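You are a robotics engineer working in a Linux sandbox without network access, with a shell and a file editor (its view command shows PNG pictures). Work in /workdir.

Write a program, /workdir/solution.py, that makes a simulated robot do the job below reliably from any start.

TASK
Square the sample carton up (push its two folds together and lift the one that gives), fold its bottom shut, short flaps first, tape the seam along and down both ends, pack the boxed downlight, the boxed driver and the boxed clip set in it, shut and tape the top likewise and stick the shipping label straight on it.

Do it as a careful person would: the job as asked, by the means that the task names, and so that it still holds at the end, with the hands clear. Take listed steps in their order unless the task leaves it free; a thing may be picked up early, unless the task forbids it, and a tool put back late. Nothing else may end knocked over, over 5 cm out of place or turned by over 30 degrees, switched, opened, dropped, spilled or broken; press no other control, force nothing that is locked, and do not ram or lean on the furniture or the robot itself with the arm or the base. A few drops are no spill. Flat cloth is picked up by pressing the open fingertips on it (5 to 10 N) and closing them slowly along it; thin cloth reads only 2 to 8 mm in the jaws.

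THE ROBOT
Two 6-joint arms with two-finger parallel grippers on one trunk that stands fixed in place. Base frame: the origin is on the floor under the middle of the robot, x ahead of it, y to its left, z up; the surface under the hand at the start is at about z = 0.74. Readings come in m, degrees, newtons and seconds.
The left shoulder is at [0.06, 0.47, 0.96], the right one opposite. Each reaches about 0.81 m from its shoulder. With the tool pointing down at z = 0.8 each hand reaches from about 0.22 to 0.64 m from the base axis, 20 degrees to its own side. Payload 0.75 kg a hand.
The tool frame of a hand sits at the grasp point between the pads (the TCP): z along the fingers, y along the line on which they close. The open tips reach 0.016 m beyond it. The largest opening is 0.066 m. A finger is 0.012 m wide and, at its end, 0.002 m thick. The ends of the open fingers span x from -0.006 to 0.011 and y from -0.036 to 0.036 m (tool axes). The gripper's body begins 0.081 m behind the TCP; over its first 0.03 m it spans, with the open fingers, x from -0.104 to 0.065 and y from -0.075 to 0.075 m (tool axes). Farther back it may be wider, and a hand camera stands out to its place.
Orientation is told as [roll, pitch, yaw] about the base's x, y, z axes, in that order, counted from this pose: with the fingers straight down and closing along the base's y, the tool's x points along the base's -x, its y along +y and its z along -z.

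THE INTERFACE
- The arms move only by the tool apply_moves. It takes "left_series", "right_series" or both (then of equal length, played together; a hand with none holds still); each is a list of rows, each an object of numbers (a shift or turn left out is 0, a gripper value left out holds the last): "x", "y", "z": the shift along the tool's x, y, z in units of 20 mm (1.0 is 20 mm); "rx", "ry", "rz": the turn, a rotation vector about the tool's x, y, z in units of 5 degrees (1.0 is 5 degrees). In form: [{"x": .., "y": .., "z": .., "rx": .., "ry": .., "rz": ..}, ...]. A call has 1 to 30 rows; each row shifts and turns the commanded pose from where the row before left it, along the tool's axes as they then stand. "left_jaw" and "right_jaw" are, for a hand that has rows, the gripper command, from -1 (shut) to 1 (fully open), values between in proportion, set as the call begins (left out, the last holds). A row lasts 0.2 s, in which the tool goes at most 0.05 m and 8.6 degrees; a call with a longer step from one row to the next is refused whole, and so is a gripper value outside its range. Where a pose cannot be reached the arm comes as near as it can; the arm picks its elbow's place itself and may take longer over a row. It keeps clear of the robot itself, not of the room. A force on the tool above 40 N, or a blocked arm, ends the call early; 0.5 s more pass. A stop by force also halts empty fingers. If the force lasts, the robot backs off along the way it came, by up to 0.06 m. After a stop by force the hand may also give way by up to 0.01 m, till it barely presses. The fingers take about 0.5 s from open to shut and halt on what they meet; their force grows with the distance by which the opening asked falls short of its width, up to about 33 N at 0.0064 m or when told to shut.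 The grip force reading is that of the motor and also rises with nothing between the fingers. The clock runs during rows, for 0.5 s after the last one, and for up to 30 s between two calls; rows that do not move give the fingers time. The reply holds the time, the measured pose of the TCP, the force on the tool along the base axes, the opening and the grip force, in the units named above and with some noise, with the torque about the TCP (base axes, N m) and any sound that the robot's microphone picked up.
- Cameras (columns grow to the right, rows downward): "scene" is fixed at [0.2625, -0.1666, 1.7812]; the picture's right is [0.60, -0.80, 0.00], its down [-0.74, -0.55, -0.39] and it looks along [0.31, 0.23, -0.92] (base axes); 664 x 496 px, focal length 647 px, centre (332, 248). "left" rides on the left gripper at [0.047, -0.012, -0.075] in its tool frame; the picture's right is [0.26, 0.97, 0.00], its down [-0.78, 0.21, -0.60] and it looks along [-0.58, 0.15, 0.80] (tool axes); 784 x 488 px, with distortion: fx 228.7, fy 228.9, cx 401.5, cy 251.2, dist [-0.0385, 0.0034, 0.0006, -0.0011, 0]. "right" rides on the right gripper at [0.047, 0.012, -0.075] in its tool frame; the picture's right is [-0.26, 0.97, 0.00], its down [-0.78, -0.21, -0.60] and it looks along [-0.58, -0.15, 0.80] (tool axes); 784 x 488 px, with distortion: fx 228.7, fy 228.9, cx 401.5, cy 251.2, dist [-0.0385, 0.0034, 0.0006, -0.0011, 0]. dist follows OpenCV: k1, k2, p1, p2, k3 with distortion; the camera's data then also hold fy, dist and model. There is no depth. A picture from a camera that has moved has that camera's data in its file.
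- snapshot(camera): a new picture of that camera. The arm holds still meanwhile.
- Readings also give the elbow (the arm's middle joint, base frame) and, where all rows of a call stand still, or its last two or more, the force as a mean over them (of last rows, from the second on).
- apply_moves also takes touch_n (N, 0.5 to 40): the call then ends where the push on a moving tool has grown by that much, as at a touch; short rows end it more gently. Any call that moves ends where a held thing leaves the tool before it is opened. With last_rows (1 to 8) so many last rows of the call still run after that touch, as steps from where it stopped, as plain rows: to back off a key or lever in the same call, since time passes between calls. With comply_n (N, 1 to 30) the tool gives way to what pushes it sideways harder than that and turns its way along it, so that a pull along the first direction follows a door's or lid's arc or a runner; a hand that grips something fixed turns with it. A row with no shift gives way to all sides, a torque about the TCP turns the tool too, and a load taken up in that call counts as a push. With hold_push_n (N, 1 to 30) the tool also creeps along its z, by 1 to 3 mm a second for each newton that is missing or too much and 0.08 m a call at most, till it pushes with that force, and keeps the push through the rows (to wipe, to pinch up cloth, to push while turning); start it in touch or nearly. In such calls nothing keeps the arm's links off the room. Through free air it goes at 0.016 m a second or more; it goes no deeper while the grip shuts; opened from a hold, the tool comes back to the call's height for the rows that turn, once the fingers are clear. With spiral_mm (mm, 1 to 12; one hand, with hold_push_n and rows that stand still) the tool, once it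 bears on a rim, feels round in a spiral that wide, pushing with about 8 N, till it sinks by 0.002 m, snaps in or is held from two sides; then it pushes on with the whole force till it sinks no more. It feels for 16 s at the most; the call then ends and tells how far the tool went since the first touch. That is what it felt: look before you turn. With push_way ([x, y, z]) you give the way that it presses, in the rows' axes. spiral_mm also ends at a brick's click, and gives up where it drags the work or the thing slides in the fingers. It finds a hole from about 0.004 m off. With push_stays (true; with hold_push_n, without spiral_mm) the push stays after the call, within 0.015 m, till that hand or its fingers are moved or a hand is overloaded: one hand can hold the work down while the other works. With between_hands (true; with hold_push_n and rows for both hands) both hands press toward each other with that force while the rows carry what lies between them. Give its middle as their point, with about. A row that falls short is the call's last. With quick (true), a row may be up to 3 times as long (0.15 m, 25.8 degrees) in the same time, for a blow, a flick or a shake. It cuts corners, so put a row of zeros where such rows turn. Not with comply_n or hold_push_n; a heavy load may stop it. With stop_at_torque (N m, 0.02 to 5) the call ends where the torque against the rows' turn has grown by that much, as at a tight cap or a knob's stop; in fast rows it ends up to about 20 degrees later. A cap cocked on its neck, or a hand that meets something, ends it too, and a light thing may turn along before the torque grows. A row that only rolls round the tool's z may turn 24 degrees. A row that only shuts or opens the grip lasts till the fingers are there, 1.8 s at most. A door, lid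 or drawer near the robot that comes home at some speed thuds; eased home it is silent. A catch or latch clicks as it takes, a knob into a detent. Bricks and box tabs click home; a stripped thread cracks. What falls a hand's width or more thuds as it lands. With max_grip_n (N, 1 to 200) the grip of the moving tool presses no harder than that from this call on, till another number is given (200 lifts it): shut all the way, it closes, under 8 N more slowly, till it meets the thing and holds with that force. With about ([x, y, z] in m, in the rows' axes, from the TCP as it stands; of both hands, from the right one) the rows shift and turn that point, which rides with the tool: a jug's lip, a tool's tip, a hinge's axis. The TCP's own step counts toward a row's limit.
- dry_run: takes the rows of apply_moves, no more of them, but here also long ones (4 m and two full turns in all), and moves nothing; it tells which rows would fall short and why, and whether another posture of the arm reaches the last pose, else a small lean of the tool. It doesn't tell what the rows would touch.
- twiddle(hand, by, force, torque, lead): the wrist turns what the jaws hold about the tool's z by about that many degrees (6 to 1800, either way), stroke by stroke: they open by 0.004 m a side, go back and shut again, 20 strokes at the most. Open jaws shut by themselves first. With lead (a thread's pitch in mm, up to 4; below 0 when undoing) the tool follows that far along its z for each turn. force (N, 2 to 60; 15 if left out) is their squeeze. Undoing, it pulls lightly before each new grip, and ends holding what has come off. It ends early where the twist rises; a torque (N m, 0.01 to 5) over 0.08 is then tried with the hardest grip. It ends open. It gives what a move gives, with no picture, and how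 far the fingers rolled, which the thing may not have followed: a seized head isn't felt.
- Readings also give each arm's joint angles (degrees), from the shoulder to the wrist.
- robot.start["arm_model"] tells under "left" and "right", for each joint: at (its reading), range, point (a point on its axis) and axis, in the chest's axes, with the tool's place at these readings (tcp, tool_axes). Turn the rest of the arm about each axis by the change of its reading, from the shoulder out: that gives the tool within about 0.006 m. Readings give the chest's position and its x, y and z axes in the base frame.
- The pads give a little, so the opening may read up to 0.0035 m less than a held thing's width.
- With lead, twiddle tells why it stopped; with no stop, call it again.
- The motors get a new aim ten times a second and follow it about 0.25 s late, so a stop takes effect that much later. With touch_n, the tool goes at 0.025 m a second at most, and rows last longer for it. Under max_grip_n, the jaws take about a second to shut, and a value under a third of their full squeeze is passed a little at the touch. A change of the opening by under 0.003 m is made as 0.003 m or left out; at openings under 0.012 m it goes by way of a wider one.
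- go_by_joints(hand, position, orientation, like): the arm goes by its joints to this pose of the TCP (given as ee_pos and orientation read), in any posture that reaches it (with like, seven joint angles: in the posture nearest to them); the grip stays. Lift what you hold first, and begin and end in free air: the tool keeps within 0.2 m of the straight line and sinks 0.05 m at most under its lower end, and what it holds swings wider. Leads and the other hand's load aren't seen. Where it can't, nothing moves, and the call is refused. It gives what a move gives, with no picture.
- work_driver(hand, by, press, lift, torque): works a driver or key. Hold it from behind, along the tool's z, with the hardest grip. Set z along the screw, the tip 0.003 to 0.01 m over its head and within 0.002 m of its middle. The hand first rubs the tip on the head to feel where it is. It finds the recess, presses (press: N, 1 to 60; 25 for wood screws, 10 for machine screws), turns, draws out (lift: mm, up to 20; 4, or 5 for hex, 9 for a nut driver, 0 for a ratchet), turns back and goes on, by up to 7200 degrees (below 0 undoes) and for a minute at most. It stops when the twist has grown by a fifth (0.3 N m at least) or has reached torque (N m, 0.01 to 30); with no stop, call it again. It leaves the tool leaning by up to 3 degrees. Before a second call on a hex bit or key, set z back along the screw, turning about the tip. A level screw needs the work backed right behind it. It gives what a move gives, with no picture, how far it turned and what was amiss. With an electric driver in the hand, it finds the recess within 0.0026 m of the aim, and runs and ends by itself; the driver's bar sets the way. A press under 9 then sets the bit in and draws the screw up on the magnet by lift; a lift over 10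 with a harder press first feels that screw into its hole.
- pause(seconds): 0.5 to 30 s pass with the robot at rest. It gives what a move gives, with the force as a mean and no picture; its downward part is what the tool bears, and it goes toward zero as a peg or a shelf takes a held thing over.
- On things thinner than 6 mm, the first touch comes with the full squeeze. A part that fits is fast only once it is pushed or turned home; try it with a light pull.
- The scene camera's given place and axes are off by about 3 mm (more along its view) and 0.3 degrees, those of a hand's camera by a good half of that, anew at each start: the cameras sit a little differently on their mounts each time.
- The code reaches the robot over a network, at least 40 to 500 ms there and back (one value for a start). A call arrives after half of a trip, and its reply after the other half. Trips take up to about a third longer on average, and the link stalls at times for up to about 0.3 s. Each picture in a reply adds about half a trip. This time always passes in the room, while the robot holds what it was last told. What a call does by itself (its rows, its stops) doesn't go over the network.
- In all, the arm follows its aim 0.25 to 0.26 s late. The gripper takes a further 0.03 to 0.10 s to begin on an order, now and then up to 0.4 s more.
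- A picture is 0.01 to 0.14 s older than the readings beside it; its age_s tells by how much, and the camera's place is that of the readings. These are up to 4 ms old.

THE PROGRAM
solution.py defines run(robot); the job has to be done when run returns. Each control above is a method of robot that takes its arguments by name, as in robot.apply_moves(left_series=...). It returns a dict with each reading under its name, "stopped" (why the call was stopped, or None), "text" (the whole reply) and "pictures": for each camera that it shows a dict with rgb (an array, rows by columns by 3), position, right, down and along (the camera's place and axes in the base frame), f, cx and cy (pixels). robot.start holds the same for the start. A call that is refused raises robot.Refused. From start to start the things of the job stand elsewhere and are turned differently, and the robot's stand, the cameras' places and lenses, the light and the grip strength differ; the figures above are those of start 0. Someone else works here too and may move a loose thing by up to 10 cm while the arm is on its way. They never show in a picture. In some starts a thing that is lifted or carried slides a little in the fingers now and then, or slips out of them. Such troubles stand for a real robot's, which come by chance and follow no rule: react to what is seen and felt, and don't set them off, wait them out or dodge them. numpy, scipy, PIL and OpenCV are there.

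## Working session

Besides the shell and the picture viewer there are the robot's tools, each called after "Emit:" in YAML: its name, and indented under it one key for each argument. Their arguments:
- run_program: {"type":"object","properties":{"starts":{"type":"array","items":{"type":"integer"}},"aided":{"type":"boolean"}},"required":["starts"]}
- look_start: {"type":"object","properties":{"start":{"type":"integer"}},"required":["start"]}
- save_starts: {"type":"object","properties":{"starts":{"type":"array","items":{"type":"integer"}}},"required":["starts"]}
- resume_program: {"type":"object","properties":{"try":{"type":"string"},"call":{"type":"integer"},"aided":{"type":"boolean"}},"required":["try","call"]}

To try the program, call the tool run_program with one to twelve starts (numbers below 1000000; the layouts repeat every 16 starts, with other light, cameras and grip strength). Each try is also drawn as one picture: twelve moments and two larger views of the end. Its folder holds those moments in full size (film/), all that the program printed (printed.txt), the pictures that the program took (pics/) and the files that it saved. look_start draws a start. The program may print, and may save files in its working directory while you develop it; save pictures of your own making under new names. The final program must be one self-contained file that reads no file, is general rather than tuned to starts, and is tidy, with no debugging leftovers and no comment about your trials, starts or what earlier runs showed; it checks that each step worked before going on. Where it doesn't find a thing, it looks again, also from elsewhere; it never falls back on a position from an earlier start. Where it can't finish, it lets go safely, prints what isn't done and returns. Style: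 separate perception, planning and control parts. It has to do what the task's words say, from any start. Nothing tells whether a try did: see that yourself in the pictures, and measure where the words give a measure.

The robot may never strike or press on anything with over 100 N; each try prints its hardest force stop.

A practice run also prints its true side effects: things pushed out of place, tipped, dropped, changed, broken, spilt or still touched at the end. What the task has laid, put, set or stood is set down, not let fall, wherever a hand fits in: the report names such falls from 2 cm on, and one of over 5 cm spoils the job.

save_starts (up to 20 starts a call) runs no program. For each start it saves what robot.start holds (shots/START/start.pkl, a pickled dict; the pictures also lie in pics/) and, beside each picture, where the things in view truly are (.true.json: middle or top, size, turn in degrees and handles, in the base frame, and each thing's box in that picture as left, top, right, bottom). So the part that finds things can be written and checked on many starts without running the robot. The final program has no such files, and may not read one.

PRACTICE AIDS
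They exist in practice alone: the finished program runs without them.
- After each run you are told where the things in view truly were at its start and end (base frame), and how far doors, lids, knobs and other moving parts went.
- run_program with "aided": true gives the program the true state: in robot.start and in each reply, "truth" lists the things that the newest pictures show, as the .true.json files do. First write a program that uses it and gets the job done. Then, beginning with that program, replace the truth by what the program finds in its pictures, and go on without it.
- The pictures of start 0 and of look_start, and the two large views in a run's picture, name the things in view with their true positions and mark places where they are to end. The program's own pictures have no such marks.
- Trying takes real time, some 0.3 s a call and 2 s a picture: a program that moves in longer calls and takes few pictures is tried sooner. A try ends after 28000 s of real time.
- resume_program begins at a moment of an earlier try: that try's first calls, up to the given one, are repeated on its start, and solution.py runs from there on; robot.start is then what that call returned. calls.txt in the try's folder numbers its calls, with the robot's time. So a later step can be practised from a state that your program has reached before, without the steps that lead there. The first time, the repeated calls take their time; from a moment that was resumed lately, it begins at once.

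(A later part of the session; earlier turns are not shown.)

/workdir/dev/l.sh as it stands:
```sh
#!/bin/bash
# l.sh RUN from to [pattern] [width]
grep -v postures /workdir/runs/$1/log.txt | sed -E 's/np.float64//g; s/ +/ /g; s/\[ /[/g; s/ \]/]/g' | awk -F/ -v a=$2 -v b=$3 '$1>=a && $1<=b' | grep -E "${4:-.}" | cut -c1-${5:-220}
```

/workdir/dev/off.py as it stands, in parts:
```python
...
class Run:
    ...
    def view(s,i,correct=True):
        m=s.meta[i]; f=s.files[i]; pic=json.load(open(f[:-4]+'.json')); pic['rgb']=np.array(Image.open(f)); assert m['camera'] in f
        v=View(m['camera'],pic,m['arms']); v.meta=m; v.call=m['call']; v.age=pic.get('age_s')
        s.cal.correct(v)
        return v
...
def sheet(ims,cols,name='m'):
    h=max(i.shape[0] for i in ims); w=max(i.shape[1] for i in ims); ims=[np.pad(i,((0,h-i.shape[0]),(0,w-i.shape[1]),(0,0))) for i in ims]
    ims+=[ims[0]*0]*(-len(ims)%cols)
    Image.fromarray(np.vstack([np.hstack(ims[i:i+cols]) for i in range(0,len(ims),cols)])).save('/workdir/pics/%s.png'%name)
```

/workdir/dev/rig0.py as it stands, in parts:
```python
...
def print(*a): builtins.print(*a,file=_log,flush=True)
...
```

```bash
cd /workdir; for s in 7 2; do echo "== $s"; dev/l.sh 091_start$s 0 3000 " G |in hand|before tape|TROUBLE" 130 | sed -E 's/ aim \[[^]]*\]//; s/ box .*//' ; done
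```

```text
== 7
88/157 TROUBLE Trouble a move was stopped: stopped in row 9 (left hand): the held thing left the tool; the commanded pose is now t
352/780 === MARK before tape
367/808 in hand [5. 0.7 3.9 -7.2 -6.5 -5.6] 95 180
371/818 in hand [4.3 -1.1 5.9 -5.1 2.4 0.2] 137 207
377/828 G ready true [-146 13 -43] est [-141 10 -42] turn [0. -0.2 0.1] F [-4 -4 -6] tw -0.00 op 19.5
381/833 G z -42 pry 9 rips 1 true [-136 12 -39] est [-113 11 -22] turn [-0.2 0.9 6.8] F [-3 2 -5] tw -0.86 op 21.
385/838 G z -23 pry 18 rips 2 true [-133 10 -21] est [-96 13 14] turn [-0.4 2.2 13.4] F [-3 2 -7] tw -1.16 op 23.8 
388/842 G z -3 pry 18 rips 3 true [-73 -3 38] est [-69 6 43] turn [-0.7 4.1 0.5] F [-1 -1 -7] tw -0.13 op 19.3
392/846 in hand [6.6 -1.4 6.9 -4.9 6.2 0.8] 152 238
396/850 in hand [3.5 4.1 0.2 4.3 10.4 1.] 106 249
403/863 G on top true [-107 16 9] est [-110 -1 10] turn [0.2 -1.4 -1.5] F [-2 -2 9] tw 0.01 op 19.3
406/868 G third rips 0 true [-42 18 9] est [-46 1 10] turn [0.2 -0.9 -1.7] F [-3 -4 5] tw -0.04 op 19.3
416/888 in hand [3.5 3.7 0.5 2.2 9.2 0.7] 101 214
419/896 G end rips 0 true [134 18 1] est [132 3 1] turn [0.5 -2.7 -1.4] F [1 0 -1] tw 0.43 op 19.3
425/904 in hand [10.3 1.7 3.1 -1.8 7.2 0.1] 113 287
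429/912 G ready true [146 5 -8] est [143 0 -12] turn [0.2 -1.1 -0.8] F [-2 4 -3] tw 0.42 op 19.3
438/925 G z -8 pry 24 rips 0 true [86 15 55] est [78 1 59] turn [0.8 -4.3 -2.6] F [0 0 -2] tw 0.40 op 19.6
442/929 in hand [10. 1. 4.5 -1.4 4.4 -1.9] 165 320
444/929 in hand [9.6 1.9 4.3 -2. 4.2 -2.4] 165 323
450/945 G ready true [145 5 -6] est [143 0 -11] turn [0.3 -1.4 0.3] F [-2 3 -5] tw 0.34 op 19.6
454/950 G z -8 pry 9 rips 1 true [101 4 24] est [98 1 19] turn [0.2 -1.1 0.4] F [2 -4 -6] tw 0.45 op 19.6
460/957 G z -27 pry 24 rips 1 true [77 6 49] est [73 3 47] turn [0.2 -1.3 -0.] F [0 2 -2] tw 0.38 op 19.6
463/961 G z -48 pry 24 rips 1 true [78 8 28] est [73 2 25] turn [0.3 -1.7 0.] F [0 0 -1] tw 0.38 op 19.6
467/965 in hand [10.1 2.7 1.9 -2.8 2. -1.] 148 297
475/983 in hand [3.5 0.8 4.8 -2. 4.7 0.6] 136 276
476/983 G back true [-84 158 71] est [-83 154 71] turn [0.2 -1.1 -0.5] F [2 2 -6] tw 0.22 op 19.2
730/1529 === MARK before tape
745/1557 in hand [3.4 -0.4 4.8 -7.1 2.2 -0.3] 92 209
749/1567 in hand [4.5 -1.1 4.1 -6.3 2.5 -0.] 150 225
755/1576 G ready true [-145 11 -41] est [-142 9 -41] turn [-0. 0.2 0.1] F [2 3 -4] tw -0.02 op 20.6
759/1582 G z -42 pry 9 rips 1 true [-135 10 -39] est [-112 11 -24] turn [-0.2 1. 7.4] F [-2 3 -5] tw -0.95 op 22.
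765/1590 G z -23 pry 24 rips 2 true [-136 8 -19] est [-85 13 30] turn [-0.4 2.2 19.4] F [-5 1 -6] tw -1.37 op 26.7 
768/1594 G z -3 pry 24 rips 3 true [-54 -16 50] est [-55 5 57] turn [-1.3 7.1 0.9] F [-1 -2 -8] tw -0.18 op 20.6 bo
772/1598 in hand [11.5 -1.6 4. -3.9 10.1 0.2] 151 242
776/1602 in hand [11.5 -0.4 7. 3.8 7.5 -2.] 113 212
783/1616 G on top true [-136 -4 -18] est [-124 13 -18] turn [-0.8 4.3 2.4] F [-3 -1 -2] tw -0.46 op 20.6
786/1620 G third rips 1 true [-141 -1 -25] est [-80 16 -35] turn [-0.9 4.9 15.6] F [-11 -4 -4] tw -1.19 op 24.4 bo
794/1638 in hand [15.7 0.9 10.5 5.4 -9. 4.1] 60 177
797/1647 G end rips 3 true [-123 -34 6] est [58 4 -21] turn [-3. 16.4 24.7] F [-12 2 5] tw -2.58 op 36.3
803/1655 in hand [32.7 2.4 7.6 -2.3 -3.8 2.1] 105 264
809/1666 G ready true [55 -13 8] est [141 0 -11] turn [-0.4 2.3 3.9] F [2 0 6] tw -1.14 op 20.8
813/1672 G z -8 pry 9 rips 1 true [23 -6 9] est [95 6 5] turn [-0.6 3. -0.9] F [2 -3 -2] tw -0.14 op 19.3
816/1675 G z -27 pry 15 rips 2 true [10 -6 10] est [82 5 6] turn [-0.6 3.6 -0.7] F [1 0 3] tw -0.50 op 19.2
821/1681 G z -48 pry 21 rips 3 true [-4 -7 10] est [73 6 -1] turn [-0.8 4.3 1.5] F [0 1 1] tw -0.26 op 19.8
825/1685 in hand [29.2 7.8 5.1 -2.3 1.5 12.4] 131 250
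833/1703 in hand [18.1 -0.8 4.2 -6.5 6.3 0.3] 115 220
834/1703 G back true [-84 166 48] est [-23 148 56] turn [0. -0.2 0.4] F [0 -2 -8] tw 0.11 op 18.9
== 2
321/704 === MARK before tape
336/728 in hand [-1.2 0.1 -0.6 -6.6 -0.4 -0.3] 131 199
340/735 in hand [0.4 0.2 -0.8 -6.1 -0.3 -0.1] 158 223
344/741 G ready true [-145 12 -44] est [-143 9 -43] turn [-0. 0. 0.2] F [-5 -6 -6] tw -0.08 op 21.7
348/746 G z -42 pry 9 rips 1 true [-134 10 -42] est [-112 9 -24] turn [-0.2 1.2 7.5] F [-6 -2 -8] tw -0.86 op 23.
351/750 G z -23 pry 15 rips 2 true [-133 9 -25] est [-99 11 6] turn [-0.4 2.1 13.] F [-5 0 -8] tw -0.90 op 24.9
354/754 G z -3 pry 15 rips 3 true [-128 6 3] est [-94 9 35] turn [-0.4 1.9 12.9] F [-3 1 -6] tw -0.37 op 24.7
358/757 in hand [4.7 -0.9 0.2 -2.5 3.3 -0.2] 159 229
362/762 in hand [3.4 -0.3 -0.3 -2. 3.5 -0.6] 118 228
369/774 G on top true [-113 6 8] est [-110 0 10] turn [0.2 -0.8 0.] F [0 0 7] tw 0.10 op 21.7
372/779 G third rips 2 true [-52 9 9] est [-47 3 10] turn [0.1 -0.4 0.6] F [-2 -3 5] tw -0.13 op 21.7
382/799 in hand [3.3 -0.5 -0.1 -1.4 3. -0.4] 103 226
385/806 G end rips 6 true [109 2 9] est [116 1 9] turn [0. -0.1 0.7] F [-3 4 4] tw -0.07 op 21.7
391/814 in hand [3.1 2.3 -2.4 0.8 4.1 0.1] 133 254
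396/823 G ready true [140 4 -11] est [143 -1 -11] turn [0.1 -0.8 -0.] F [-4 3 -3] tw 0.34 op 21.7
405/835 G z -8 pry 24 rips 0 true [94 19 19] est [75 1 62] turn [0.9 -5.1 -13.6] F [-1 0 -2] tw 0.36 op 25.5
409/840 in hand [7.9 5.9 -4.3 16.7 2.2 -1.5] 168 293
411/840 in hand [7.4 7.8 -5.3 20.6 3.2 -1.4] 161 297
415/847 G ready true [144 19 -17] est [142 0 -13] turn [0.3 -1.8 -0.7] F [3 -5 -5] tw 0.34 op 21.9
424/859 G z -8 pry 24 rips 0 true [128 15 5] est [98 0 65] turn [0. -0.2 -18.] F [3 3 -2] tw 0.73 op 27.2
428/863 in hand [12.2 -1.4 1.9 3.6 9.2 -2.7] 124 232
430/863 in hand [11.9 -0.5 1.4 5.7 9.8 -2.7] 123 225
436/876 G ready true [140 0 -10] est [141 0 -13] turn [-0.1 0.5 0.4] F [1 -3 -5] tw 0.41 op 20.7
440/882 G z -8 pry 9 rips 1 true [135 -1 -9] est [116 0 13] turn [-0.2 0.9 -8.4] F [2 3 -5] tw 1.15 op 23.6
446/889 G z -27 pry 24 rips 1 true [135 2 -13] est [104 -1 35] turn [-0. 0.1 -16.2] F [6 2 -4] tw 1.60 op 27.0
449/893 G z -48 pry 24 rips 2 true [136 1 -29] est [105 -2 20] turn [-0. 0.3 -16.5] F [8 0 -1] tw 1.26 op 27.0
453/896 in hand [12.4 -1.2 1.6 6.2 12.3 -9.6] 125 200
461/911 in hand [11.9 -1. 2.4 5.1 10.1 -2.1] 151 206
462/911 G back true [-103 175 63] est [-106 171 63] turn [-0.2 1.1 0.2] F [4 2 -7] tw 0.25 op 20.5
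717/1442 === MARK before tape
732/1468 in hand [-1.5 0.3 -0.4 -6.5 -0.5 -0.3] 133 194
736/1474 in hand [-0.3 0.4 -0.5 -6.3 -0.7 0.] 168 222
740/1480 G ready true [-142 10 -41] est [-142 9 -42] turn [-0. 0.1 -0.5] F [-5 -6 -7] tw 0.00 op 21.7
744/1485 G z -42 pry 9 rips 1 true [-136 9 -41] est [-111 9 -23] turn [-0.1 0.7 8.8] F [-4 -1 -8] tw -0.85 op 23.
750/1493 G z -23 pry 24 rips 2 true [-135 6 -20] est [-87 11 30] turn [-0.4 2.4 20.3] F [-7 0 -8] tw -1.31 op 27.6 
753/1497 G z -3 pry 24 rips 3 true [-55 -6 53] est [-58 5 60] turn [-0.7 4. 0.6] F [-1 -2 -6] tw -0.22 op 21.7
757/1501 in hand [6.2 -0.8 0.2 -2.4 3.8 0.4] 149 219
761/1506 in hand [5.2 -0. -0.1 -2.1 3.9 0.] 107 208
769/1519 G on top true [-113 3 9] est [-109 1 9] turn [0.1 -0.5 0.2] F [0 0 8] tw 0.19 op 21.7
772/1524 G third rips 2 true [-47 5 9] est [-45 2 8] turn [0.2 -0.9 -0.2] F [-2 -3 4] tw -0.09 op 21.7
781/1543 in hand [4.9 -0.4 -0.2 -1.9 3.3 -0.4] 102 224
784/1549 G end rips 6 true [111 -1 9] est [117 0 7] turn [-0. 0.2 1.] F [-1 4 4] tw -0.09 op 21.7
790/1557 in hand [4.1 3. -3.6 1.4 5.1 0.3] 139 253
796/1566 G ready true [141 6 -10] est [142 0 -12] turn [0.2 -1.2 -0.1] F [1 -1 -6] tw 0.28 op 21.7
805/1578 G z -8 pry 24 rips 0 true [97 24 22] est [76 0 64] turn [1.3 -7. -13.6] F [-1 2 -2] tw 0.44 op 25.1
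809/1582 in hand [8.4 0. -0.1 6.8 -1.3 -7.2] 164 232
811/1582 in hand [8.2 -0. 0.2 6.5 -1.5 -7.4] 166 232
817/1591 G ready true [140 0 -7] est [143 0 -11] turn [0.1 -0.5 0.4] F [-2 2 -5] tw 0.36 op 23.2
821/1596 G z -8 pry 9 rips 1 true [136 0 -11] est [119 1 10] turn [-0. 0. -8.8] F [4 -1 -7] tw 1.15 op 26.0
827/1604 G z -27 pry 24 rips 2 true [86 -7 21] est [75 0 46] turn [-0.2 1.1 -8.8] F [-1 2 -2] tw 0.44 op 25.8
830/1607 G z -48 pry 24 rips 2 true [79 -3 11] est [73 2 24] turn [-0.1 0.8 -5.1] F [1 0 -1] tw 0.29 op 24.9
834/1611 in hand [9.5 3.7 0.6 14. -1.9 0.8] 192 283
842/1626 in hand [9.7 2.1 1.6 13.8 -0.9 0.2] 129 267
843/1626 G back true [-71 159 61] est [-76 158 59] turn [0. -0. -0.2] F [1 -1 -7] tw 0.20 op 21.7
```

```bash
cd /workdir; for s in 0 3 4 6 8 9 10 11 12 13; do echo "== $s"; dev/l.sh 091_start$s 0 3000 " G |before tape" 170 | grep -v "G back" | sed -E 's/ aim \[[^]]*\]//; s/ box .*//; s/ est \[[^]]*\]//; s/ turn \[[^]]*\]//; s/ F \[[^]]*\]//; s/^[0-9]+\/[0-9]+ G//; s/ true//; s/ rips / r/; s/pry /p/' | tr '\n' '|' | sed 's/=== MARK before tape/\n/g'; echo; done
```

```text
== 0
294/683 
| ready [-143 13 -43] tw -0.05 op 21.7| z -42 p9 r1 [-134 6 -45] tw -0.78 op 23.2| z -23 p15 r2 [-135 7 -27] tw -0.93 op 24.8| z -3 p15 r3 [-135 7 -8] tw -0.96 op 24.8| on top [-114 3 8] tw 0.02 op 21.7| third r3 [-50 5 9] tw -0.06 op 21.7| end r7 [111 0 9] tw -0.12 op 21.7| ready [142 2 -12] tw 0.33 op 21.7| z -8 p9 r1 [135 11 -15] tw 0.95 op 24.2| z -27 p15 r2 [135 13 -23] tw 1.10 op 24.8| z -48 p15 r3 [136 17 -45] tw 0.84 op 25.1|
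== 3
291/653 
| ready [-138 12 -40] tw -0.03 op 21.7| z -42 p9 r1 [-134 15 -41] tw -0.83 op 23.8| z -23 p24 r1 [-134 21 -19] tw -1.24 op 27.7| z -3 p24 r3 [-57 -9 48] tw -0.19 op 22.0| on top [-113 1 8] tw -0.02 op 21.7| third r2 [-49 2 9] tw -0.08 op 21.7| end r6 [112 1 9] tw -0.18 op 21.7| ready [141 0 -11] tw 0.48 op 21.7| z -8 p12 r1 [137 9 -9] tw 1.08 op 24.7| z -27 p24 r1 [136 9 -23] tw 1.47 op 27.7| z -48 p24 r2 [134 7 -38] tw 1.09 op 27.7|
== 4

== 6
323/757 
| ready [-144 11 -42] tw -0.04 op 21.8| z -42 p9 r1 [-135 13 -44] tw -0.80 op 23.4| z -23 p15 r2 [-134 15 -26] tw -0.95 op 25.3| z -3 p15 r3 [-128 13 3] tw -0.37 op 25.3| on top [-114 5 8] tw -0.17 op 21.8| third r2 [-49 8 9] tw -0.10 op 21.8| end r6 [114 0 9] tw -0.02 op 21.8| ready [140 0 -8] tw 0.35 op 21.8| z -8 p9 r1 [135 4 -18] tw 0.88 op 24.3| z -27 p15 r2 [136 6 -24] tw 1.08 op 25.3| z -48 p15 r3 [134 6 -45] tw 0.98 op 25.3|
== 8

== 9
304/670 
| ready [-143 10 -43] tw -0.03 op 21.8| z -42 p9 r1 [-135 2 -42] tw -0.86 op 23.1| z -23 p15 r2 [-134 3 -22] tw -0.93 op 24.6| z -3 p15 r3 [-127 3 5] tw -0.39 op 24.6| on top [-113 2 8] tw 0.05 op 21.8| third r3 [-50 4 9] tw -0.08 op 21.8| end r7 [112 -1 9] tw -0.12 op 21.8| ready [140 2 -13] tw 0.26 op 21.8| z -8 p9 r1 [136 7 -16] tw 0.98 op 24.0| z -27 p18 r2 [136 10 -23] tw 1.28 op 25.3| z -48 p24 r2 [133 10 -39] tw 1.44 op 26.8|684/1369 
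| ready [-143 10 -41] tw -0.08 op 21.8| z -42 p9 r1 [-135 -17 -46] tw -0.85 op 23.1| z -23 p24 r1 [-134 -25 -17] tw -1.38 op 26.2| z -3 p24 r1 [-69 -40 35] tw -0.14 op 22.0| on top [-111 5 10] tw 0.00 op 21.6| third r3 [-47 4 10] tw -0.10 op 21.6| end r8 [115 1 10] tw -0.18 op 21.6| ready [143 5 -15] tw 0.33 op 21.6| z -8 p24 r0 [88 35 34] tw 0.41 op 23.1| ready [139 -4 -9] tw 0.35 op 22.0| z -8 p9 r1 [135 -7 -7] tw 1.32 op 24.2| z -27 p24 r2 [82 -9 25] tw 0.42 op 24.2| z -48 p24 r2 [78 -5 10] tw 0.24 op 23.5|
== 10
344/772 
| ready [-143 10 -41] tw -0.05 op 21.7| z -42 p9 r1 [-135 7 -40] tw -0.85 op 23.3| z -23 p21 r2 [-134 14 -20] tw -1.25 op 26.2| z -3 p21 r3 [-58 4 46] tw -0.20 op 21.7| on top [-111 4 8] tw 0.04 op 21.7| third r2 [-46 6 9] tw -0.10 op 21.7| end r6 [111 -1 9] tw -0.15 op 21.7| ready [144 3 -15] tw 0.32 op 21.7| z -8 p9 r1 [135 7 -13] tw 0.94 op 23.6| z -27 p18 r2 [135 13 -23] tw 1.27 op 25.0| z -48 p24 r2 [135 12 -41] tw 1.43 op 26.4|
== 11
271/628 
| ready [-141 8 -41] tw -0.04 op 22.0| z -42 p9 r1 [-134 0 -48] tw -0.65 op 24.5| z -23 p15 r2 [-135 2 -31] tw -0.71 op 26.3| z -3 p15 r3 [-134 2 -11] tw -0.73 op 26.3| on top [-108 2 9] tw 0.01 op 21.8| third r3 [-42 4 9] tw -0.11 op 21.8| end r7 [117 3 9] tw -0.11 op 21.8| ready [145 0 -14] tw 0.36 op 21.8| z -8 p18 r1 [135 6 -17] tw 1.02 op 26.6| z -27 p21 r2 [134 6 -32] tw 1.18 op 27.4| z -48 p21 r3 [136 3 -50] tw 0.98 op 27.4|636/1320 
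| ready [-140 8 -39] tw 0.03 op 22.0| z -42 p12 r1 [-135 -4 -42] tw -0.57 op 25.0| z -23 p15 r2 [-137 -9 -27] tw -0.77 op 25.9| z -3 p24 r2 [-69 -23 35] tw -0.18 op 23.2| on top [-107 1 9] tw 0.06 op 21.8| third r3 [-43 2 9] tw -0.09 op 21.8| end r7 [117 -2 9] tw -0.08 op 21.8| ready [142 4 -13] tw 0.34 op 21.8| z -8 p18 r1 [136 13 -14] tw 0.92 op 27.4| z -27 p18 r2 [136 14 -31] tw 0.86 op 27.4| z -48 p18 r3 [136 15 -52] tw 0.69 op 27.4|
== 12
329/726 
| ready [-145 10 -44] tw -0.04 op 21.8| z -42 p9 r2 [-133 7 -41] tw -0.98 op 22.6| z -23 p15 r2 [-134 9 -22] tw -1.11 op 24.1| z -3 p15 r4 [-128 6 4] tw -0.41 op 24.1| on top [-115 -3 8] tw 0.04 op 21.8| third r2 [-54 1 9] tw -0.13 op 21.8| end r6 [109 0 9] tw -0.09 op 21.8| ready [140 -1 -12] tw 0.31 op 21.8| z -8 p9 r1 [135 4 -14] tw 1.20 op 23.7| z -27 p24 r1 [134 7 -20] tw 1.60 op 26.3| z -48 p24 r2 [135 5 -34] tw 1.16 op 26.6|
== 13
352/758 
| ready [-142 10 -42] tw 0.03 op 22.0| z -42 p18 r1 [-134 -4 -44] tw -0.80 op 26.6| z -23 p18 r2 [-133 -4 -30] tw -0.70 op 26.6| z -3 p18 r3 [-135 -4 -10] tw -0.62 op 26.6| on top [-115 4 9] tw -0.12 op 21.7| third r2 [-92 6 9] tw -0.27 op 24.8| end r7 [163 -2 -1] tw 0.09 op 21.7| ready [143 -4 -13] tw 0.36 op 21.7| z -8 p15 r1 [138 16 -22] tw 1.07 op 26.6| z -27 p15 r2 [137 17 -37] tw 0.75 op 26.6| z -48 p24 r3 [136 15 -54] tw 1.54 op 28.7|782/1571 
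| ready [-143 8 -42] tw -0.03 op 22.0| z -42 p15 r1 [-135 -2 -45] tw -0.75 op 25.9| z -23 p18 r2 [-135 -4 -28] tw -0.80 op 26.9| z -3 p18 r3 [-135 -3 -11] tw -0.68 op 26.9| on top [-112 0 8] tw 0.12 op 21.7| third r3 [-47 0 9] tw -0.11 op 21.7| end r7 [111 -2 9] tw -0.18 op 21.7| ready [142 -1 -11] tw 0.28 op 21.7| z -8 p18 r1 [135 6 -20] tw 0.96 op 27.6| z -27 p21 r2 [135 8 -36] tw 1.16 op 28.3| z -48 p21 r3 [135 6 -54] tw 0.86 op 28.3|
```

```bash
cd /workdir; cat dev/off.py; cat dev/pic.py; grep -n "def \|^class " dev/src/30_perception.py
```

```text
"""offline helpers: load the views of a run"""
import sys; sys.path.insert(0,'/workdir/dev')
from prog import *
import prog,pickle,glob,json,time,cmodel,os
from PIL import Image
np.set_printoptions(suppress=True,linewidth=220,precision=1)
def rundir(r): return sorted(glob.glob('/workdir/runs/%s*'%r))[-1] if not r.startswith('/') else r
class Run:
    def __init__(s,r):
        s.dir=rundir(r); d=pickle.load(open(s.dir+'/dev.pkl','rb')); s.job,s.meta,s.moves=d['job'],d['views'],d['moves']; s.cal=s.job.rig.calibration; s.asks=d.get('asks')
        s.files=[f for f in sorted(glob.glob(s.dir+'/pics/*.png'),key=lambda f:int(os.path.basename(f).split('_')[0])) if not os.path.basename(f).startswith('000')][-len(s.meta):]
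    def view(s,i,correct=True):
        m=s.meta[i]; f=s.files[i]; pic=json.load(open(f[:-4]+'.json')); pic['rgb']=np.array(Image.open(f)); assert m['camera'] in f
        v=View(m['camera'],pic,m['arms']); v.meta=m; v.call=m['call']; v.age=pic.get('age_s')
        s.cal.correct(v)
        return v
    def at(s,call): return s.view([m['call'] for m in s.meta].index(call))
    def truth(s,upto=None):
        out={}
        for m in s.meta[:upto]: out.update({t['name']:t for t in m['truth'] or []})
        return out
def draw(view,*solids,scale=1,im=None):
    im=cv2.resize(view.rgb.astype('u1'),None,fx=scale,fy=scale,interpolation=cv2.INTER_CUBIC) if im is None else im
    for S,c in zip(solids,[(0,0,255),(0,255,0),(255,0,255),(0,255,255),(255,255,0),(255,0,0)]*3):
        which,local,_=S.outline(view.frame.origin,3/view.focal[0],1.5/view.focal[0]); P=S.points(which,local)
        if len(P):
            for u in view.project(P[view.sees(P)]): cv2.circle(im,(int((u[0]+.5)*scale),int((u[1]+.5)*scale)),1 if scale>1 else 0,c,-1)
    return im
def crop(view,im,point,w,h,scale=1):
    u=(view.project(point)[0]*scale).astype(int); im=np.pad(im,((h,h),(w,w),(0,0))); u=np.clip(u,0,np.array(im.shape[1::-1])-2*np.array([w,h]))+[w,h]
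    return im[u[1]-h//2:u[1]+h//2,u[0]-w//2:u[0]+w//2]
def sheet(ims,cols,name='m'):
    h=max(i.shape[0] for i in ims); w=max(i.shape[1] for i in ims); ims=[np.pad(i,((0,h-i.shape[0]),(0,w-i.shape[1]),(0,0))) for i in ims]
    ims+=[ims[0]*0]*(-len(ims)%cols)
    Image.fromarray(np.vstack([np.hstack(ims[i:i+cols]) for i in range(0,len(ims),cols)])).save('/workdir/pics/%s.png'%name)
"""pic.py RUN call[,call..] [x y w] : scene (or other) pictures taken at/after these calls, cropped"""
import sys,glob,json,os
from PIL import Image
d=sorted(glob.glob('/workdir/runs/%s*'%sys.argv[1]))[-1]
snaps=[int(l.split()[0]) for l in open(d+'/calls.txt') if 'snapshot' in l]
F=[f for f in sorted(glob.glob(d+'/pics/*.png'),key=lambda f:int(os.path.basename(f).split('_')[0])) if not os.path.basename(f).startswith('000')]
snaps=snaps[len(snaps)-len(F):]
x,y,w=map(int,sys.argv[3:6]) if len(sys.argv)>3 else (220,200,280)
ims=[]
for c in map(int,sys.argv[2].split(',')):
    k=next(i for i,s in enumerate(snaps) if s>=c); im=Image.open(F[k]); print(snaps[k],F[k])
    ims.append(im.crop((x,y,x+w,y+w)).resize((460,460),Image.BICUBIC) if 'scene' in F[k] else im.crop((150,0,638,488)).resize((460,460)))
o=Image.new('RGB',(460*len(ims),460)); [o.paste(m,(460*i,0)) for i,m in enumerate(ims)]; o.save('/workdir/pics/m.png')
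8:class Colour:
34:class View:
37:    def __init__(self, camera, picture, arms):
50:    def project(self, points, frame=None):
59:    def rays(self, pixels):
63:    def sees(self, points, border=3):
68:    def covered(self, solids):
78:    def shows(self, point):
81:    def plan(self, image, height):
87:    def guess_tint(self):
99:    def set_tint(self, tint):
105:    def bare_table(self):
108:    def layer(self, colour):
126:class Edges:
130:    def __init__(self, view, layer, solids, reach, screen=None):
147:    def scan(self, layer, at, normal, reach):
164:    def agreeing(self, solids, pixels, metres):
169:    def misses(self, solids, frame=None):
175:def robust_fit(misses, numbers, prior, spread, noise):
190:class Fit:
198:    def share(self):
202:    def merit(self):
206:def fit_outline(views, colours, shape, prior, spread, reaches=(12, 6, 4), screen=None, slack=0.0):
212:    def misses(values):
227:def shadow(solids, eye, height, middle, radius=None):
241:def peaks(scores, yaws, count):
251:def cover_score(plan, solids, eye, height, middle):
259:def evidence(view, colour, height):
264:def search_table(views, colours, shape, height, yaws, count):
275:def search_near(views, colours, shape, height, yaws, near, within, count=1):
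292:class Calibration:
299:    def __init__(self, numbers=None):
303:    def of_arm(self, hand):
308:    def true_tcp(self, hand, joints):
312:    def camera_frame(self, view):
319:    def edge_bias(self, view):
322:    def correct(self, view):
330:    def learn_tints(self, views):
335:def aim_camera(view, solids):
346:def calibrate(calibration, views, place):
351:    def misses(values):
375:def nearest_views(views, point, count=7):
380:def fit_place(views, colours, shape, height, place, screen=None, lenient=False):
388:def locate(views, colours, shapes, height, yaws, near=None, screen=None):
393:    def guesses(shape):
411:def flat_shape(place):
415:def guess_flat_carton(views):
421:def find_flat_carton(views, near=None, screen=None):
427:def find_box(views, name, near=None, floor=TABLE, screen=None):
436:def gun_parts(frame):
440:def find_gun(views, near=None, screen=None):
447:def find_label(views):
465:def fit_held_label(views, held, droops, screen):
467:    def slid(numbers):
477:def find_laid_label(views, near, screen):
485:def find_table(views):
503:def carton_numbers(carton):
505:    def upright(x, y, yaw, corner, *upper):
514:def looks_likelier(views, solids, others):
527:def find_carton(views, guesses, screen):
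529:    def fitted(guess, searching):
553:def colour_at(view, colour, points, screen):
560:def seen_inside(views, carton, name):
569:def fit_held_gun(close, afar, ideal, hang):
574:    def parts(numbers):
578:    def rim_misses(numbers):
584:    def refined(guess, reaches):
```

```bash
cd /workdir; sed -n 1,225p dev/src/30_perception.py; sed -n 500,599p dev/src/30_perception.py
```

```text
# ======================================================================================
# Perception: pictures, colours and outlines
# ======================================================================================

@dataclass(frozen=True)
class Colour:
    """A colour as log(R/G) and log(G/B), counted from the table's, which cancels light and cast."""
    chroma: tuple
    stray: float
    strongest: float = 3.5
    dimmest: float = 0.28
    on_dark: bool = False
    stickers: bool = False


CARD = Colour((0.16, 0.19), 0.06)
WHITE = Colour((-0.033, -0.072), 0.045, strongest=2.8, dimmest=0.45)
PAPER = Colour((-0.045, -0.10), 0.05, strongest=2.0, dimmest=0.8, on_dark=True)
BLUE = Colour((-0.42, -0.5), 0.14, dimmest=0.15, stickers=True)
YELLOW = Colour((0.12, 1.05), 0.17, stickers=True)
RED = Colour((0.7, -0.03), 0.13, dimmest=0.2)
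HUB = replace(RED, on_dark=True)
GLOSSY_RED = Colour((0.15, -0.12), 0.3, strongest=9.0, dimmest=0.22, on_dark=True)
TAPE = Colour((0.36, 0.46), 0.1, dimmest=0.2)

# The top view of the table, on which pictures are laid out.
CELL = 0.004
PLAN_X, PLAN_Y = np.arange(0.12, 0.88, CELL), np.arange(-0.66, 0.58, CELL)
GRID = np.dstack(np.meshgrid(PLAN_X, PLAN_Y, indexing="ij"))


class View:
    """One picture, with its colours, the place of its camera, and each arm's joints and opening."""

    def __init__(self, camera, picture, arms):
        self.camera, self.arms = camera, arms
        axes = Rotation.from_matrix(np.column_stack([picture[k] for k in ("right", "down", "along")])).as_matrix()
        self.given = self.frame = Frame(picture["position"], axes)
        self.focal = np.array([picture["f"], picture.get("fy", picture["f"])])
        self.centre = np.array([picture["cx"], picture["cy"]]) - 0.5
        self.distortion = np.array(picture.get("dist", [0.0] * 5), float)
        soft = cv2.GaussianBlur(np.asarray(picture["rgb"], np.float32)[..., :3], (0, 0), 0.7) + 4
        self.light, self.chroma = soft.mean(2), -np.diff(np.log(soft), axis=2)
        self.tint, self.level, self.bias = np.zeros(2), 160.0, 0.0
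        self.clear = np.ones(self.light.shape, np.uint8)
        self.rgb = np.asarray(picture["rgb"])[..., :3]  #dev

    def project(self, points, frame=None):
        p = (frame or self.frame).local(np.atleast_2d(points))
        x, y = (p[:, :2] / np.maximum(p[:, 2:], 0.4 * np.linalg.norm(p, axis=1)[:, None])).T
        k1, k2, p1, p2, k3 = self.distortion
        r = x * x + y * y
        s = 1 + r * (k1 + r * (k2 + r * k3))
        bent = [x * s + 2 * p1 * x * y + p2 * (r + 2 * x * x), y * s + p1 * (r + 2 * y * y) + 2 * p2 * x * y]
        return np.column_stack(bent) * self.focal + self.centre

    def rays(self, pixels):
        straight = cv2.undistortPoints(((pixels - self.centre) / self.focal)[:, None], np.eye(3), self.distortion)
        return np.insert(straight[:, 0], 2, 1.0, axis=1) @ self.frame.axes.T

    def sees(self, points, border=3):
        p, at = self.frame.local(np.atleast_2d(points)), self.project(points)
        inside = (at > border) & (at < np.array(self.light.shape[::-1]) - 1 - border)
        return (p[:, 2] > 0.42 * np.linalg.norm(p, axis=1)) & inside.all(1)

    def covered(self, solids):
        """The pixels that these solids cover."""
        image = np.zeros(self.light.shape, np.uint8)
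        for part in solids.blocks():
            skin = Solids([part]).skin(0.03)
            ahead = self.frame.local(skin)[:, 2] > 0.003
            if ahead.sum() >= 3:
                cv2.fillConvexPoly(image, cv2.convexHull(np.rint(self.project(skin[ahead])).astype(np.int32)), 1)
        return image

    def shows(self, point):
        return bool(self.sees(point)[0] and self.clear[tuple(self.project(point)[0, ::-1].astype(int))])

    def plan(self, image, height):
        """The image laid out on the table's top view at a height; zero where it shows nothing."""
        points = np.insert(GRID, 2, height, axis=2).reshape(-1, 3)
        at = np.where(self.sees(points)[:, None], self.project(points), -9).astype(np.float32)
        return cv2.remap(image.astype(np.float32), at.reshape(len(PLAN_X), -1, 2), None, cv2.INTER_LINEAR)

    def guess_tint(self):
        """The table's colour, found as the one that stands beside the carton's in the picture."""
        light, chroma = self.plan(self.light, TABLE), self.plan(self.chroma, TABLE)
        chroma = chroma[light > 70]
        bins = np.arange(-0.205, 0.6, 0.01)
        counts = cv2.GaussianBlur(np.histogram2d(*chroma.T, bins=[bins, bins])[0], (0, 0), 1.5)
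        da, db = (round(c / 0.01) for c in CARD.chroma)
        both = counts[:-da, :-db] * counts[da:, db:]
        tint = bins[list(np.unravel_index(both.argmax(), both.shape))] + 0.005
        card = chroma[(np.abs(chroma - tint - CARD.chroma) < 0.05).all(1)]
        return np.median(card, 0) - CARD.chroma if len(card) > 300 else np.full(2, np.nan)

    def set_tint(self, tint):
        self.tint = tint
        table = self.light[self.bare_table()]
        if len(table) > 2000:
            self.level = float(np.percentile(table, 60))

    def bare_table(self):
        return (np.abs(self.chroma - self.tint) < [0.045, 0.055]).all(2) & (self.light > 75)

    def layer(self, colour):
        """For each pixel, how much it has of the colour, and how sure that is: the robot is dark."""
        a, b = np.moveaxis(self.chroma - self.tint.astype(np.float32), 2, 0)
        ca, cb = colour.chroma
        size = math.hypot(ca, cb)
        along, across = (ca * a + cb * b) / size ** 2, (cb * a - ca * b) / size
        light = self.light / self.level
        share = (np.clip(along, 0, 1) * np.clip(2 - np.abs(across) / colour.stray / (0.7 + 0.3 * np.abs(along)), 0, 1)
                 * np.clip(2 * (colour.strongest - along) + 1, 0, 1) * np.clip((light - colour.dimmest) / 0.1 + 1, 0, 1))
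        if colour.stickers:
            around = cv2.morphologyEx((share > 0.6).astype(np.uint8), cv2.MORPH_CLOSE, np.ones((3, 3), np.uint8))
            outlines = cv2.findContours(around, cv2.RETR_EXTERNAL, cv2.CHAIN_APPROX_SIMPLE)[0]
            around = cv2.drawContours(around, [cv2.convexHull(outline) for outline in outlines], -1, 1, -1)
            share = np.maximum(share, cv2.erode(around, np.ones((3, 3), np.uint8)))
        sure = np.maximum(np.clip((light - max(colour.dimmest, 0.42)) / 0.1 + 0.5, 0, 1), share > 0.8)
        return share, self.clear * (np.ones_like(sure) if colour.on_dark else sure)


class Edges:
    """Where a colour really ends in a view, near samples of the outline that some solids would have."""
    FLANK = 4

    def __init__(self, view, layer, solids, reach, screen=None):
        eye, focal = view.frame.origin, view.focal[0]
        which, local, outward = solids.outline(eye, 6 / focal, 1.5 / focal)
        rays = solids.points(which, local) - eye
        keep = view.sees(eye + rays)
        if screen is not None:
            keep &= screen.hits(eye, rays) > 0.995
        which, local, outward, rays = which[keep], local[keep], outward[keep], rays[keep]
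        at = view.project(eye + rays)
        normal = (view.project(eye + rays + 1e-4 * np.cross(outward, rays)) - at)[:, ::-1] * [1, -1]
        normal *= np.sign(((view.project(eye + rays + 1e-4 * outward) - at) * normal).sum(1))[:, None]
        normal /= np.linalg.norm(normal, axis=1)[:, None] + 1e-12
        found, good, plain = self.scan(layer, at, normal, reach)
        self.view, self.expected = view, int((plain | good).sum())
        self.which, self.local, self.normal = which[good], local[good], normal[good]
        self.found = (at + found[:, None] * normal)[good]

    def scan(self, layer, at, normal, reach):
        """Along each normal: how far out the step lies, whether it is one, and whether one could show."""
        w = self.FLANK
        steps = np.arange(-reach - w, reach + w + 1)
        line = (at[:, None] + steps[None, :, None] * normal[:, None])[..., ::-1].transpose(2, 0, 1)
        share, sure = (map_coordinates(image, line, order=1) for image in layer)
        total = np.cumsum(np.pad((2 * share - 1) * sure, ((0, 0), (1, 0))), 1)
        mid = np.arange(w, len(steps) - w)
        score = (total[:, mid] - total[:, mid - w] - total[:, mid + w + 1] + total[:, mid + 1]) / (2 * w)
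        best = np.argmax(score - 0.15 * np.abs(steps[mid]) / reach, 1)
        rows, window = np.arange(len(best))[:, None], mid[best][:, None] + np.arange(-w, w + 1)
        step = share[rows, window]
        high, low = step[:, :2].mean(1)[:, None], step[:, -2:].mean(1)[:, None]
        width = np.clip((step[:, 1:-1] - low) / np.maximum(high - low, 0.1), -0.2, 1.2).sum(1)
        good = (score[rows[:, 0], best] > 0.5) & (sure[rows, window].min(1) > 0.3)
        return steps[mid[best]] - w + 0.5 + width, good, sure[:, reach:reach + 2 * w + 1].min(1) > 0.5

    def agreeing(self, solids, pixels, metres):
        """How many of the edges found lie this near to the outline of the solids."""
        far = np.linalg.norm(solids.points(self.which, self.local) - self.view.frame.origin, axis=1)
        return int((np.abs(self.misses(solids)) < np.maximum(pixels, metres * self.view.focal[0] / far)).sum())

    def misses(self, solids, frame=None):
        """By how many pixels the outline of the solids lies outside the edges found."""
        at = self.view.project(solids.points(self.which, self.local), frame)
        return ((at - self.found) * self.normal).sum(1) - self.view.bias


def robust_fit(misses, numbers, prior, spread, noise):
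    """The numbers near the prior that make most misses small, and how uncertain each of them stays."""
    for _ in range(2):
        miss = misses(numbers)
        slope = np.column_stack([(misses(numbers + 1e-3 * step) - miss) / 1e-3 for step in np.diag(spread)])
        change = np.zeros(len(numbers))
        for widen in (4, 3, 2, 1.5, 1, 1, 1):
            weight = 0.3 / ((widen * noise) ** 2 + (miss + slope @ change) ** 2)
            normal = slope.T @ (weight[:, None] * slope) + np.eye(len(numbers))
            change = np.linalg.solve(normal, (prior - numbers) / spread - slope.T @ (weight * miss))
        numbers = numbers + change * spread
    return numbers, np.sqrt(np.diag(np.linalg.inv(normal))) * spread


@dataclass
class Fit:
    """A fitted shape: its numbers, their uncertainty, and how much of its outline the pictures bear out."""
    numbers: np.ndarray
    doubt: np.ndarray
    matched: int
    expected: int

    @property
    def share(self):
        return self.matched / max(self.expected, 1)

    @property
    def merit(self):
        return self.matched - 0.5 * (self.expected - self.matched)


def fit_outline(views, colours, shape, prior, spread, reaches=(12, 6, 4), screen=None, slack=0.0):
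    """Fits the numbers from which shape() makes solids, one set for each colour, to the views."""
    prior, spread = np.array(prior, float), np.array(spread, float)
    layers = [(view, k, view.layer(colour)) for view in views for k, colour in enumerate(colours)]
    numbers = prior

    def misses(values):
        parts = shape(values)
        return np.concatenate([found.misses(parts[k]) for k, found in edges])

    for reach in reaches:
        solids = shape(numbers)
        screens = [[part for part in solids + [screen] if part is not None and part is not own] for own in solids]
        edges = [(k, Edges(view, layer, solids[k], reach, sum(screens[k][1:], screens[k][0]) if screens[k] else None))
                 for view, k, layer in layers]
        numbers, doubt = robust_fit(misses, numbers, prior, spread, max(0.5, reach / 8))
    solids = shape(numbers)
    matched = sum(found.agreeing(solids[k], 0.45 * reaches[-1], slack) for k, found in edges)
    return Fit(numbers, doubt, matched, sum(found.expected for _, found in edges))

    return front, left, standing(x, y, TABLE, yaw)


def carton_numbers(carton):
    """The numbers by which a carton is fitted, x, y and yaw first; their spread; and what makes a carton of them."""
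    def upright(x, y, yaw, corner, *upper):
        return upright_carton(x, y, yaw, corner, upper, carton.closed_below)

    if carton.lies:
        return np.r_[carton.ground.origin[:2], carton.ground.yaw + 90, carton.corner], [0.012, 0.012, 6, 12], lying_carton
    return (np.r_[carton.frame.origin[:2], carton.frame.yaw, carton.corner, carton.upper],
            np.r_[0.012, 0.012, 6, 3, np.where(carton.upper > 85, 2, 6)], upright)


def looks_likelier(views, solids, others):
    """Whether the views clearly show card where only these solids would be, or none where only the others would."""
    gain = area = 0.0
    for view in views:
        share, sure = view.layer(CARD)
        here, there = view.covered(solids), view.covered(others)
        for sign, only in ((1, here > there), (-1, there > here)):
            only = cv2.erode(only.astype(np.uint8), np.ones((4, 4), np.uint8)) * sure
            gain, area = gain + sign * (only * (2 * share - 1)).sum(), area + only.sum()
    DEV.gains = getattr(DEV, "gains", []) + [(int(gain), int(area))]  #dev
    return gain > 40 + 0.15 * area


def find_carton(views, guesses, screen):
    """The carton that fits the views, from guesses of how it stands, the likeliest first; or None."""
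    def fitted(guess, searching):
        numbers, spread, make = carton_numbers(guess)
        places = [numbers[:3]]
        if searching:
            places += search_near(views, [CARD], lambda place: [make(*place, *numbers[3:]).solids()],
                                  guess.frame.origin[2], numbers[2] + np.arange(-32, 33, 4), numbers, 0.13)
        fit = max((fit_outline(views, [CARD], lambda values: [make(*values).solids()], np.r_[place, numbers[3:]], spread,
                               (14, 8, 5, 4), screen, 0.0025) for place in places), key=lambda fit: fit.merit)
        return fit, make(*fit.numbers)

    DEV.gains = []  #dev
    for searching in (False, True):
        found = [fitted(guess, searching) for guess in guesses]
        best = max(fit.merit for fit, _ in found)
        (fit, carton), *rivals = [option for option in found if option[0].merit >= best - 0.3 * abs(best)]
        for other_fit, other in rivals:
            if looks_likelier(views, other.solids(), carton.solids()):
                fit, carton = other_fit, other
        if fit.share > 0.8:
            break
    DEV.fits = "%d/%d doubt %.1f %s %s" % (fit.matched, fit.expected, fit.doubt[:2].max() * 1000, [int(f[0].merit) for f in found], DEV.gains)  #dev
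    return carton if fit.share > 0.6 and fit.matched >= 40 and fit.doubt[:2].max() < 0.0015 else None


def colour_at(view, colour, points, screen):
    """How much of the colour the view shows at each point; not a number where it does not show the point."""
    eye, at = view.frame.origin, view.project(points).T[::-1]
    shown = view.sees(points) & (screen.hits(eye, points - eye) > 1) & (map_coordinates(view.clear, at, order=0) > 0)
    return np.where(shown, map_coordinates(view.layer(colour)[0], at, order=1), np.nan)


def seen_inside(views, carton, name):
    """How much of a box is to be seen in the open carton, as a share of its top."""
    length, width, height = BOX_SIZES[name]
    grid = itertools.product(np.arange(-LENGTH / 2, LENGTH / 2, CELL), np.arange(-WIDTH / 2, WIDTH / 2, CELL))
    points = carton.frame.at([(x, y, height - SHORT_HINGE) for x, y in grid])
    cells = max((colour_at(view, BOX_COLOURS[name], points, carton.solids()) > 0.6).sum() for view in views)
    return cells * CELL ** 2 / (length * width)


def fit_held_gun(close, afar, ideal, hang):
    """How the gun hangs in the jaws, from the hand's view and the scene's, and from how it last hung.

    The jaws let it slide a little and turn about the grip. The rim of the hub gives another first guess.
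    """
    def parts(numbers):
        gun = ideal @ hanging(numbers)
        return [part.placed(gun) for part in (GUN_HANDLE, *GUN_HUBS, GUN_TAPE)]

    def rim_misses(numbers):
        gun = ideal @ hanging(numbers)
        eye, ways = gun.local(close.frame.origin), close.rays(rim) @ gun.axes
        spots = eye + ways * (math.copysign(TAPE_HALF, eye[2]) - eye[2]) / ways[:, 2:]
        return np.r_[(np.hypot(*(spots[:, :2] - ROLL).T) - HUB_RADIUS) / 0.001, (numbers - hang) / spread]

    def refined(guess, reaches):
        return fit_outline([close, afar], [GLOSSY_RED, HUB, HUB, TAPE], parts, guess, spread, reaches)

    close.clear[:] = 1
    spread = np.array([0.005, 0.001, 0.003, 4, 6, 5])
    blobs = cv2.findContours((close.layer(HUB)[0] > 0.5).astype(np.uint8), cv2.RETR_EXTERNAL, cv2.CHAIN_APPROX_NONE)[0]
    rim = max((blob[:, 0] for blob in blobs if blob[:, 0, 1].min() < 3), key=len, default=np.zeros((0, 2)))
    rim = rim[rim.min(1) > 3][::6]
    guesses = [hang, least_squares(rim_misses, hang, x_scale=spread, loss="soft_l1").x] if len(rim) > 15 else [hang]
    fits = [refined(guess, (30, 16, 8, 7)) for guess in guesses]
    if max(fit.share for fit in fits) < 0.55:
        fits += [refined(np.array([out, 0, -0.002, 0, droop, pry]), (30, 16, 8, 7))
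                 for (out, droop), pry in itertools.product(((0.0, 0), (0.012, 12)), (-20, -12, -4, 4, 12))]
    fit = refined(max(fits, key=lambda fit: fit.merit).numbers, (12, 8, 7))
    DEV.guesses = [np.r_[f.numbers, f.matched] for f in sorted(fits, key=lambda f: -f.merit)[:3]]  #dev
    return fit
```

```bash
cd /workdir; cat > /tmp/v.py <<'E'
from off import *
r=Run('091_start2')
ms=[(i,m['call'],m['camera']) for i,m in enumerate(r.meta) if 335<m['call']<480]
print(ms)
ims=[]
for c in (357,361,452,460):
    i=[i for i,cc,cam in ms if cc>=c-1 and cam=='right'][0]; v=r.view(i); ims.append(v.rgb.astype('u1'))
sheet(ims,2)
E
./py /tmp/v.py
```

```text
[(88, 336, 'scene'), (89, 339, 'right'), (90, 340, 'scene'), (91, 344, 'scene'), (92, 348, 'scene'), (93, 351, 'scene'), (94, 354, 'scene'), (95, 357, 'right'), (96, 358, 'scene'), (97, 361, 'right'), (98, 362, 'scene'), (99, 369, 'scene'), (100, 372, 'scene'), (101, 381, 'right'), (102, 382, 'scene'), (103, 385, 'scene'), (104, 390, 'right'), (105, 391, 'scene'), (106, 396, 'scene'), (107, 405, 'scene'), (108, 408, 'right'), (109, 409, 'scene'), (110, 410, 'right'), (111, 411, 'scene'), (112, 415, 'scene'), (113, 424, 'scene'), (114, 427, 'right'), (115, 428, 'scene'), (116, 429, 'right'), (117, 430, 'scene'), (118, 436, 'scene'), (119, 440, 'scene'), (120, 446, 'scene'), (121, 449, 'scene'), (122, 452, 'right'), (123, 453, 'scene'), (124, 460, 'right'), (125, 461, 'scene'), (126, 462, 'scene'), (127, 473, 'scene'), (128, 474, 'left'), (129, 475, 'right'), (130, 476, 'scene'), (131, 477, 'left'), (132, 478, 'right')]
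```

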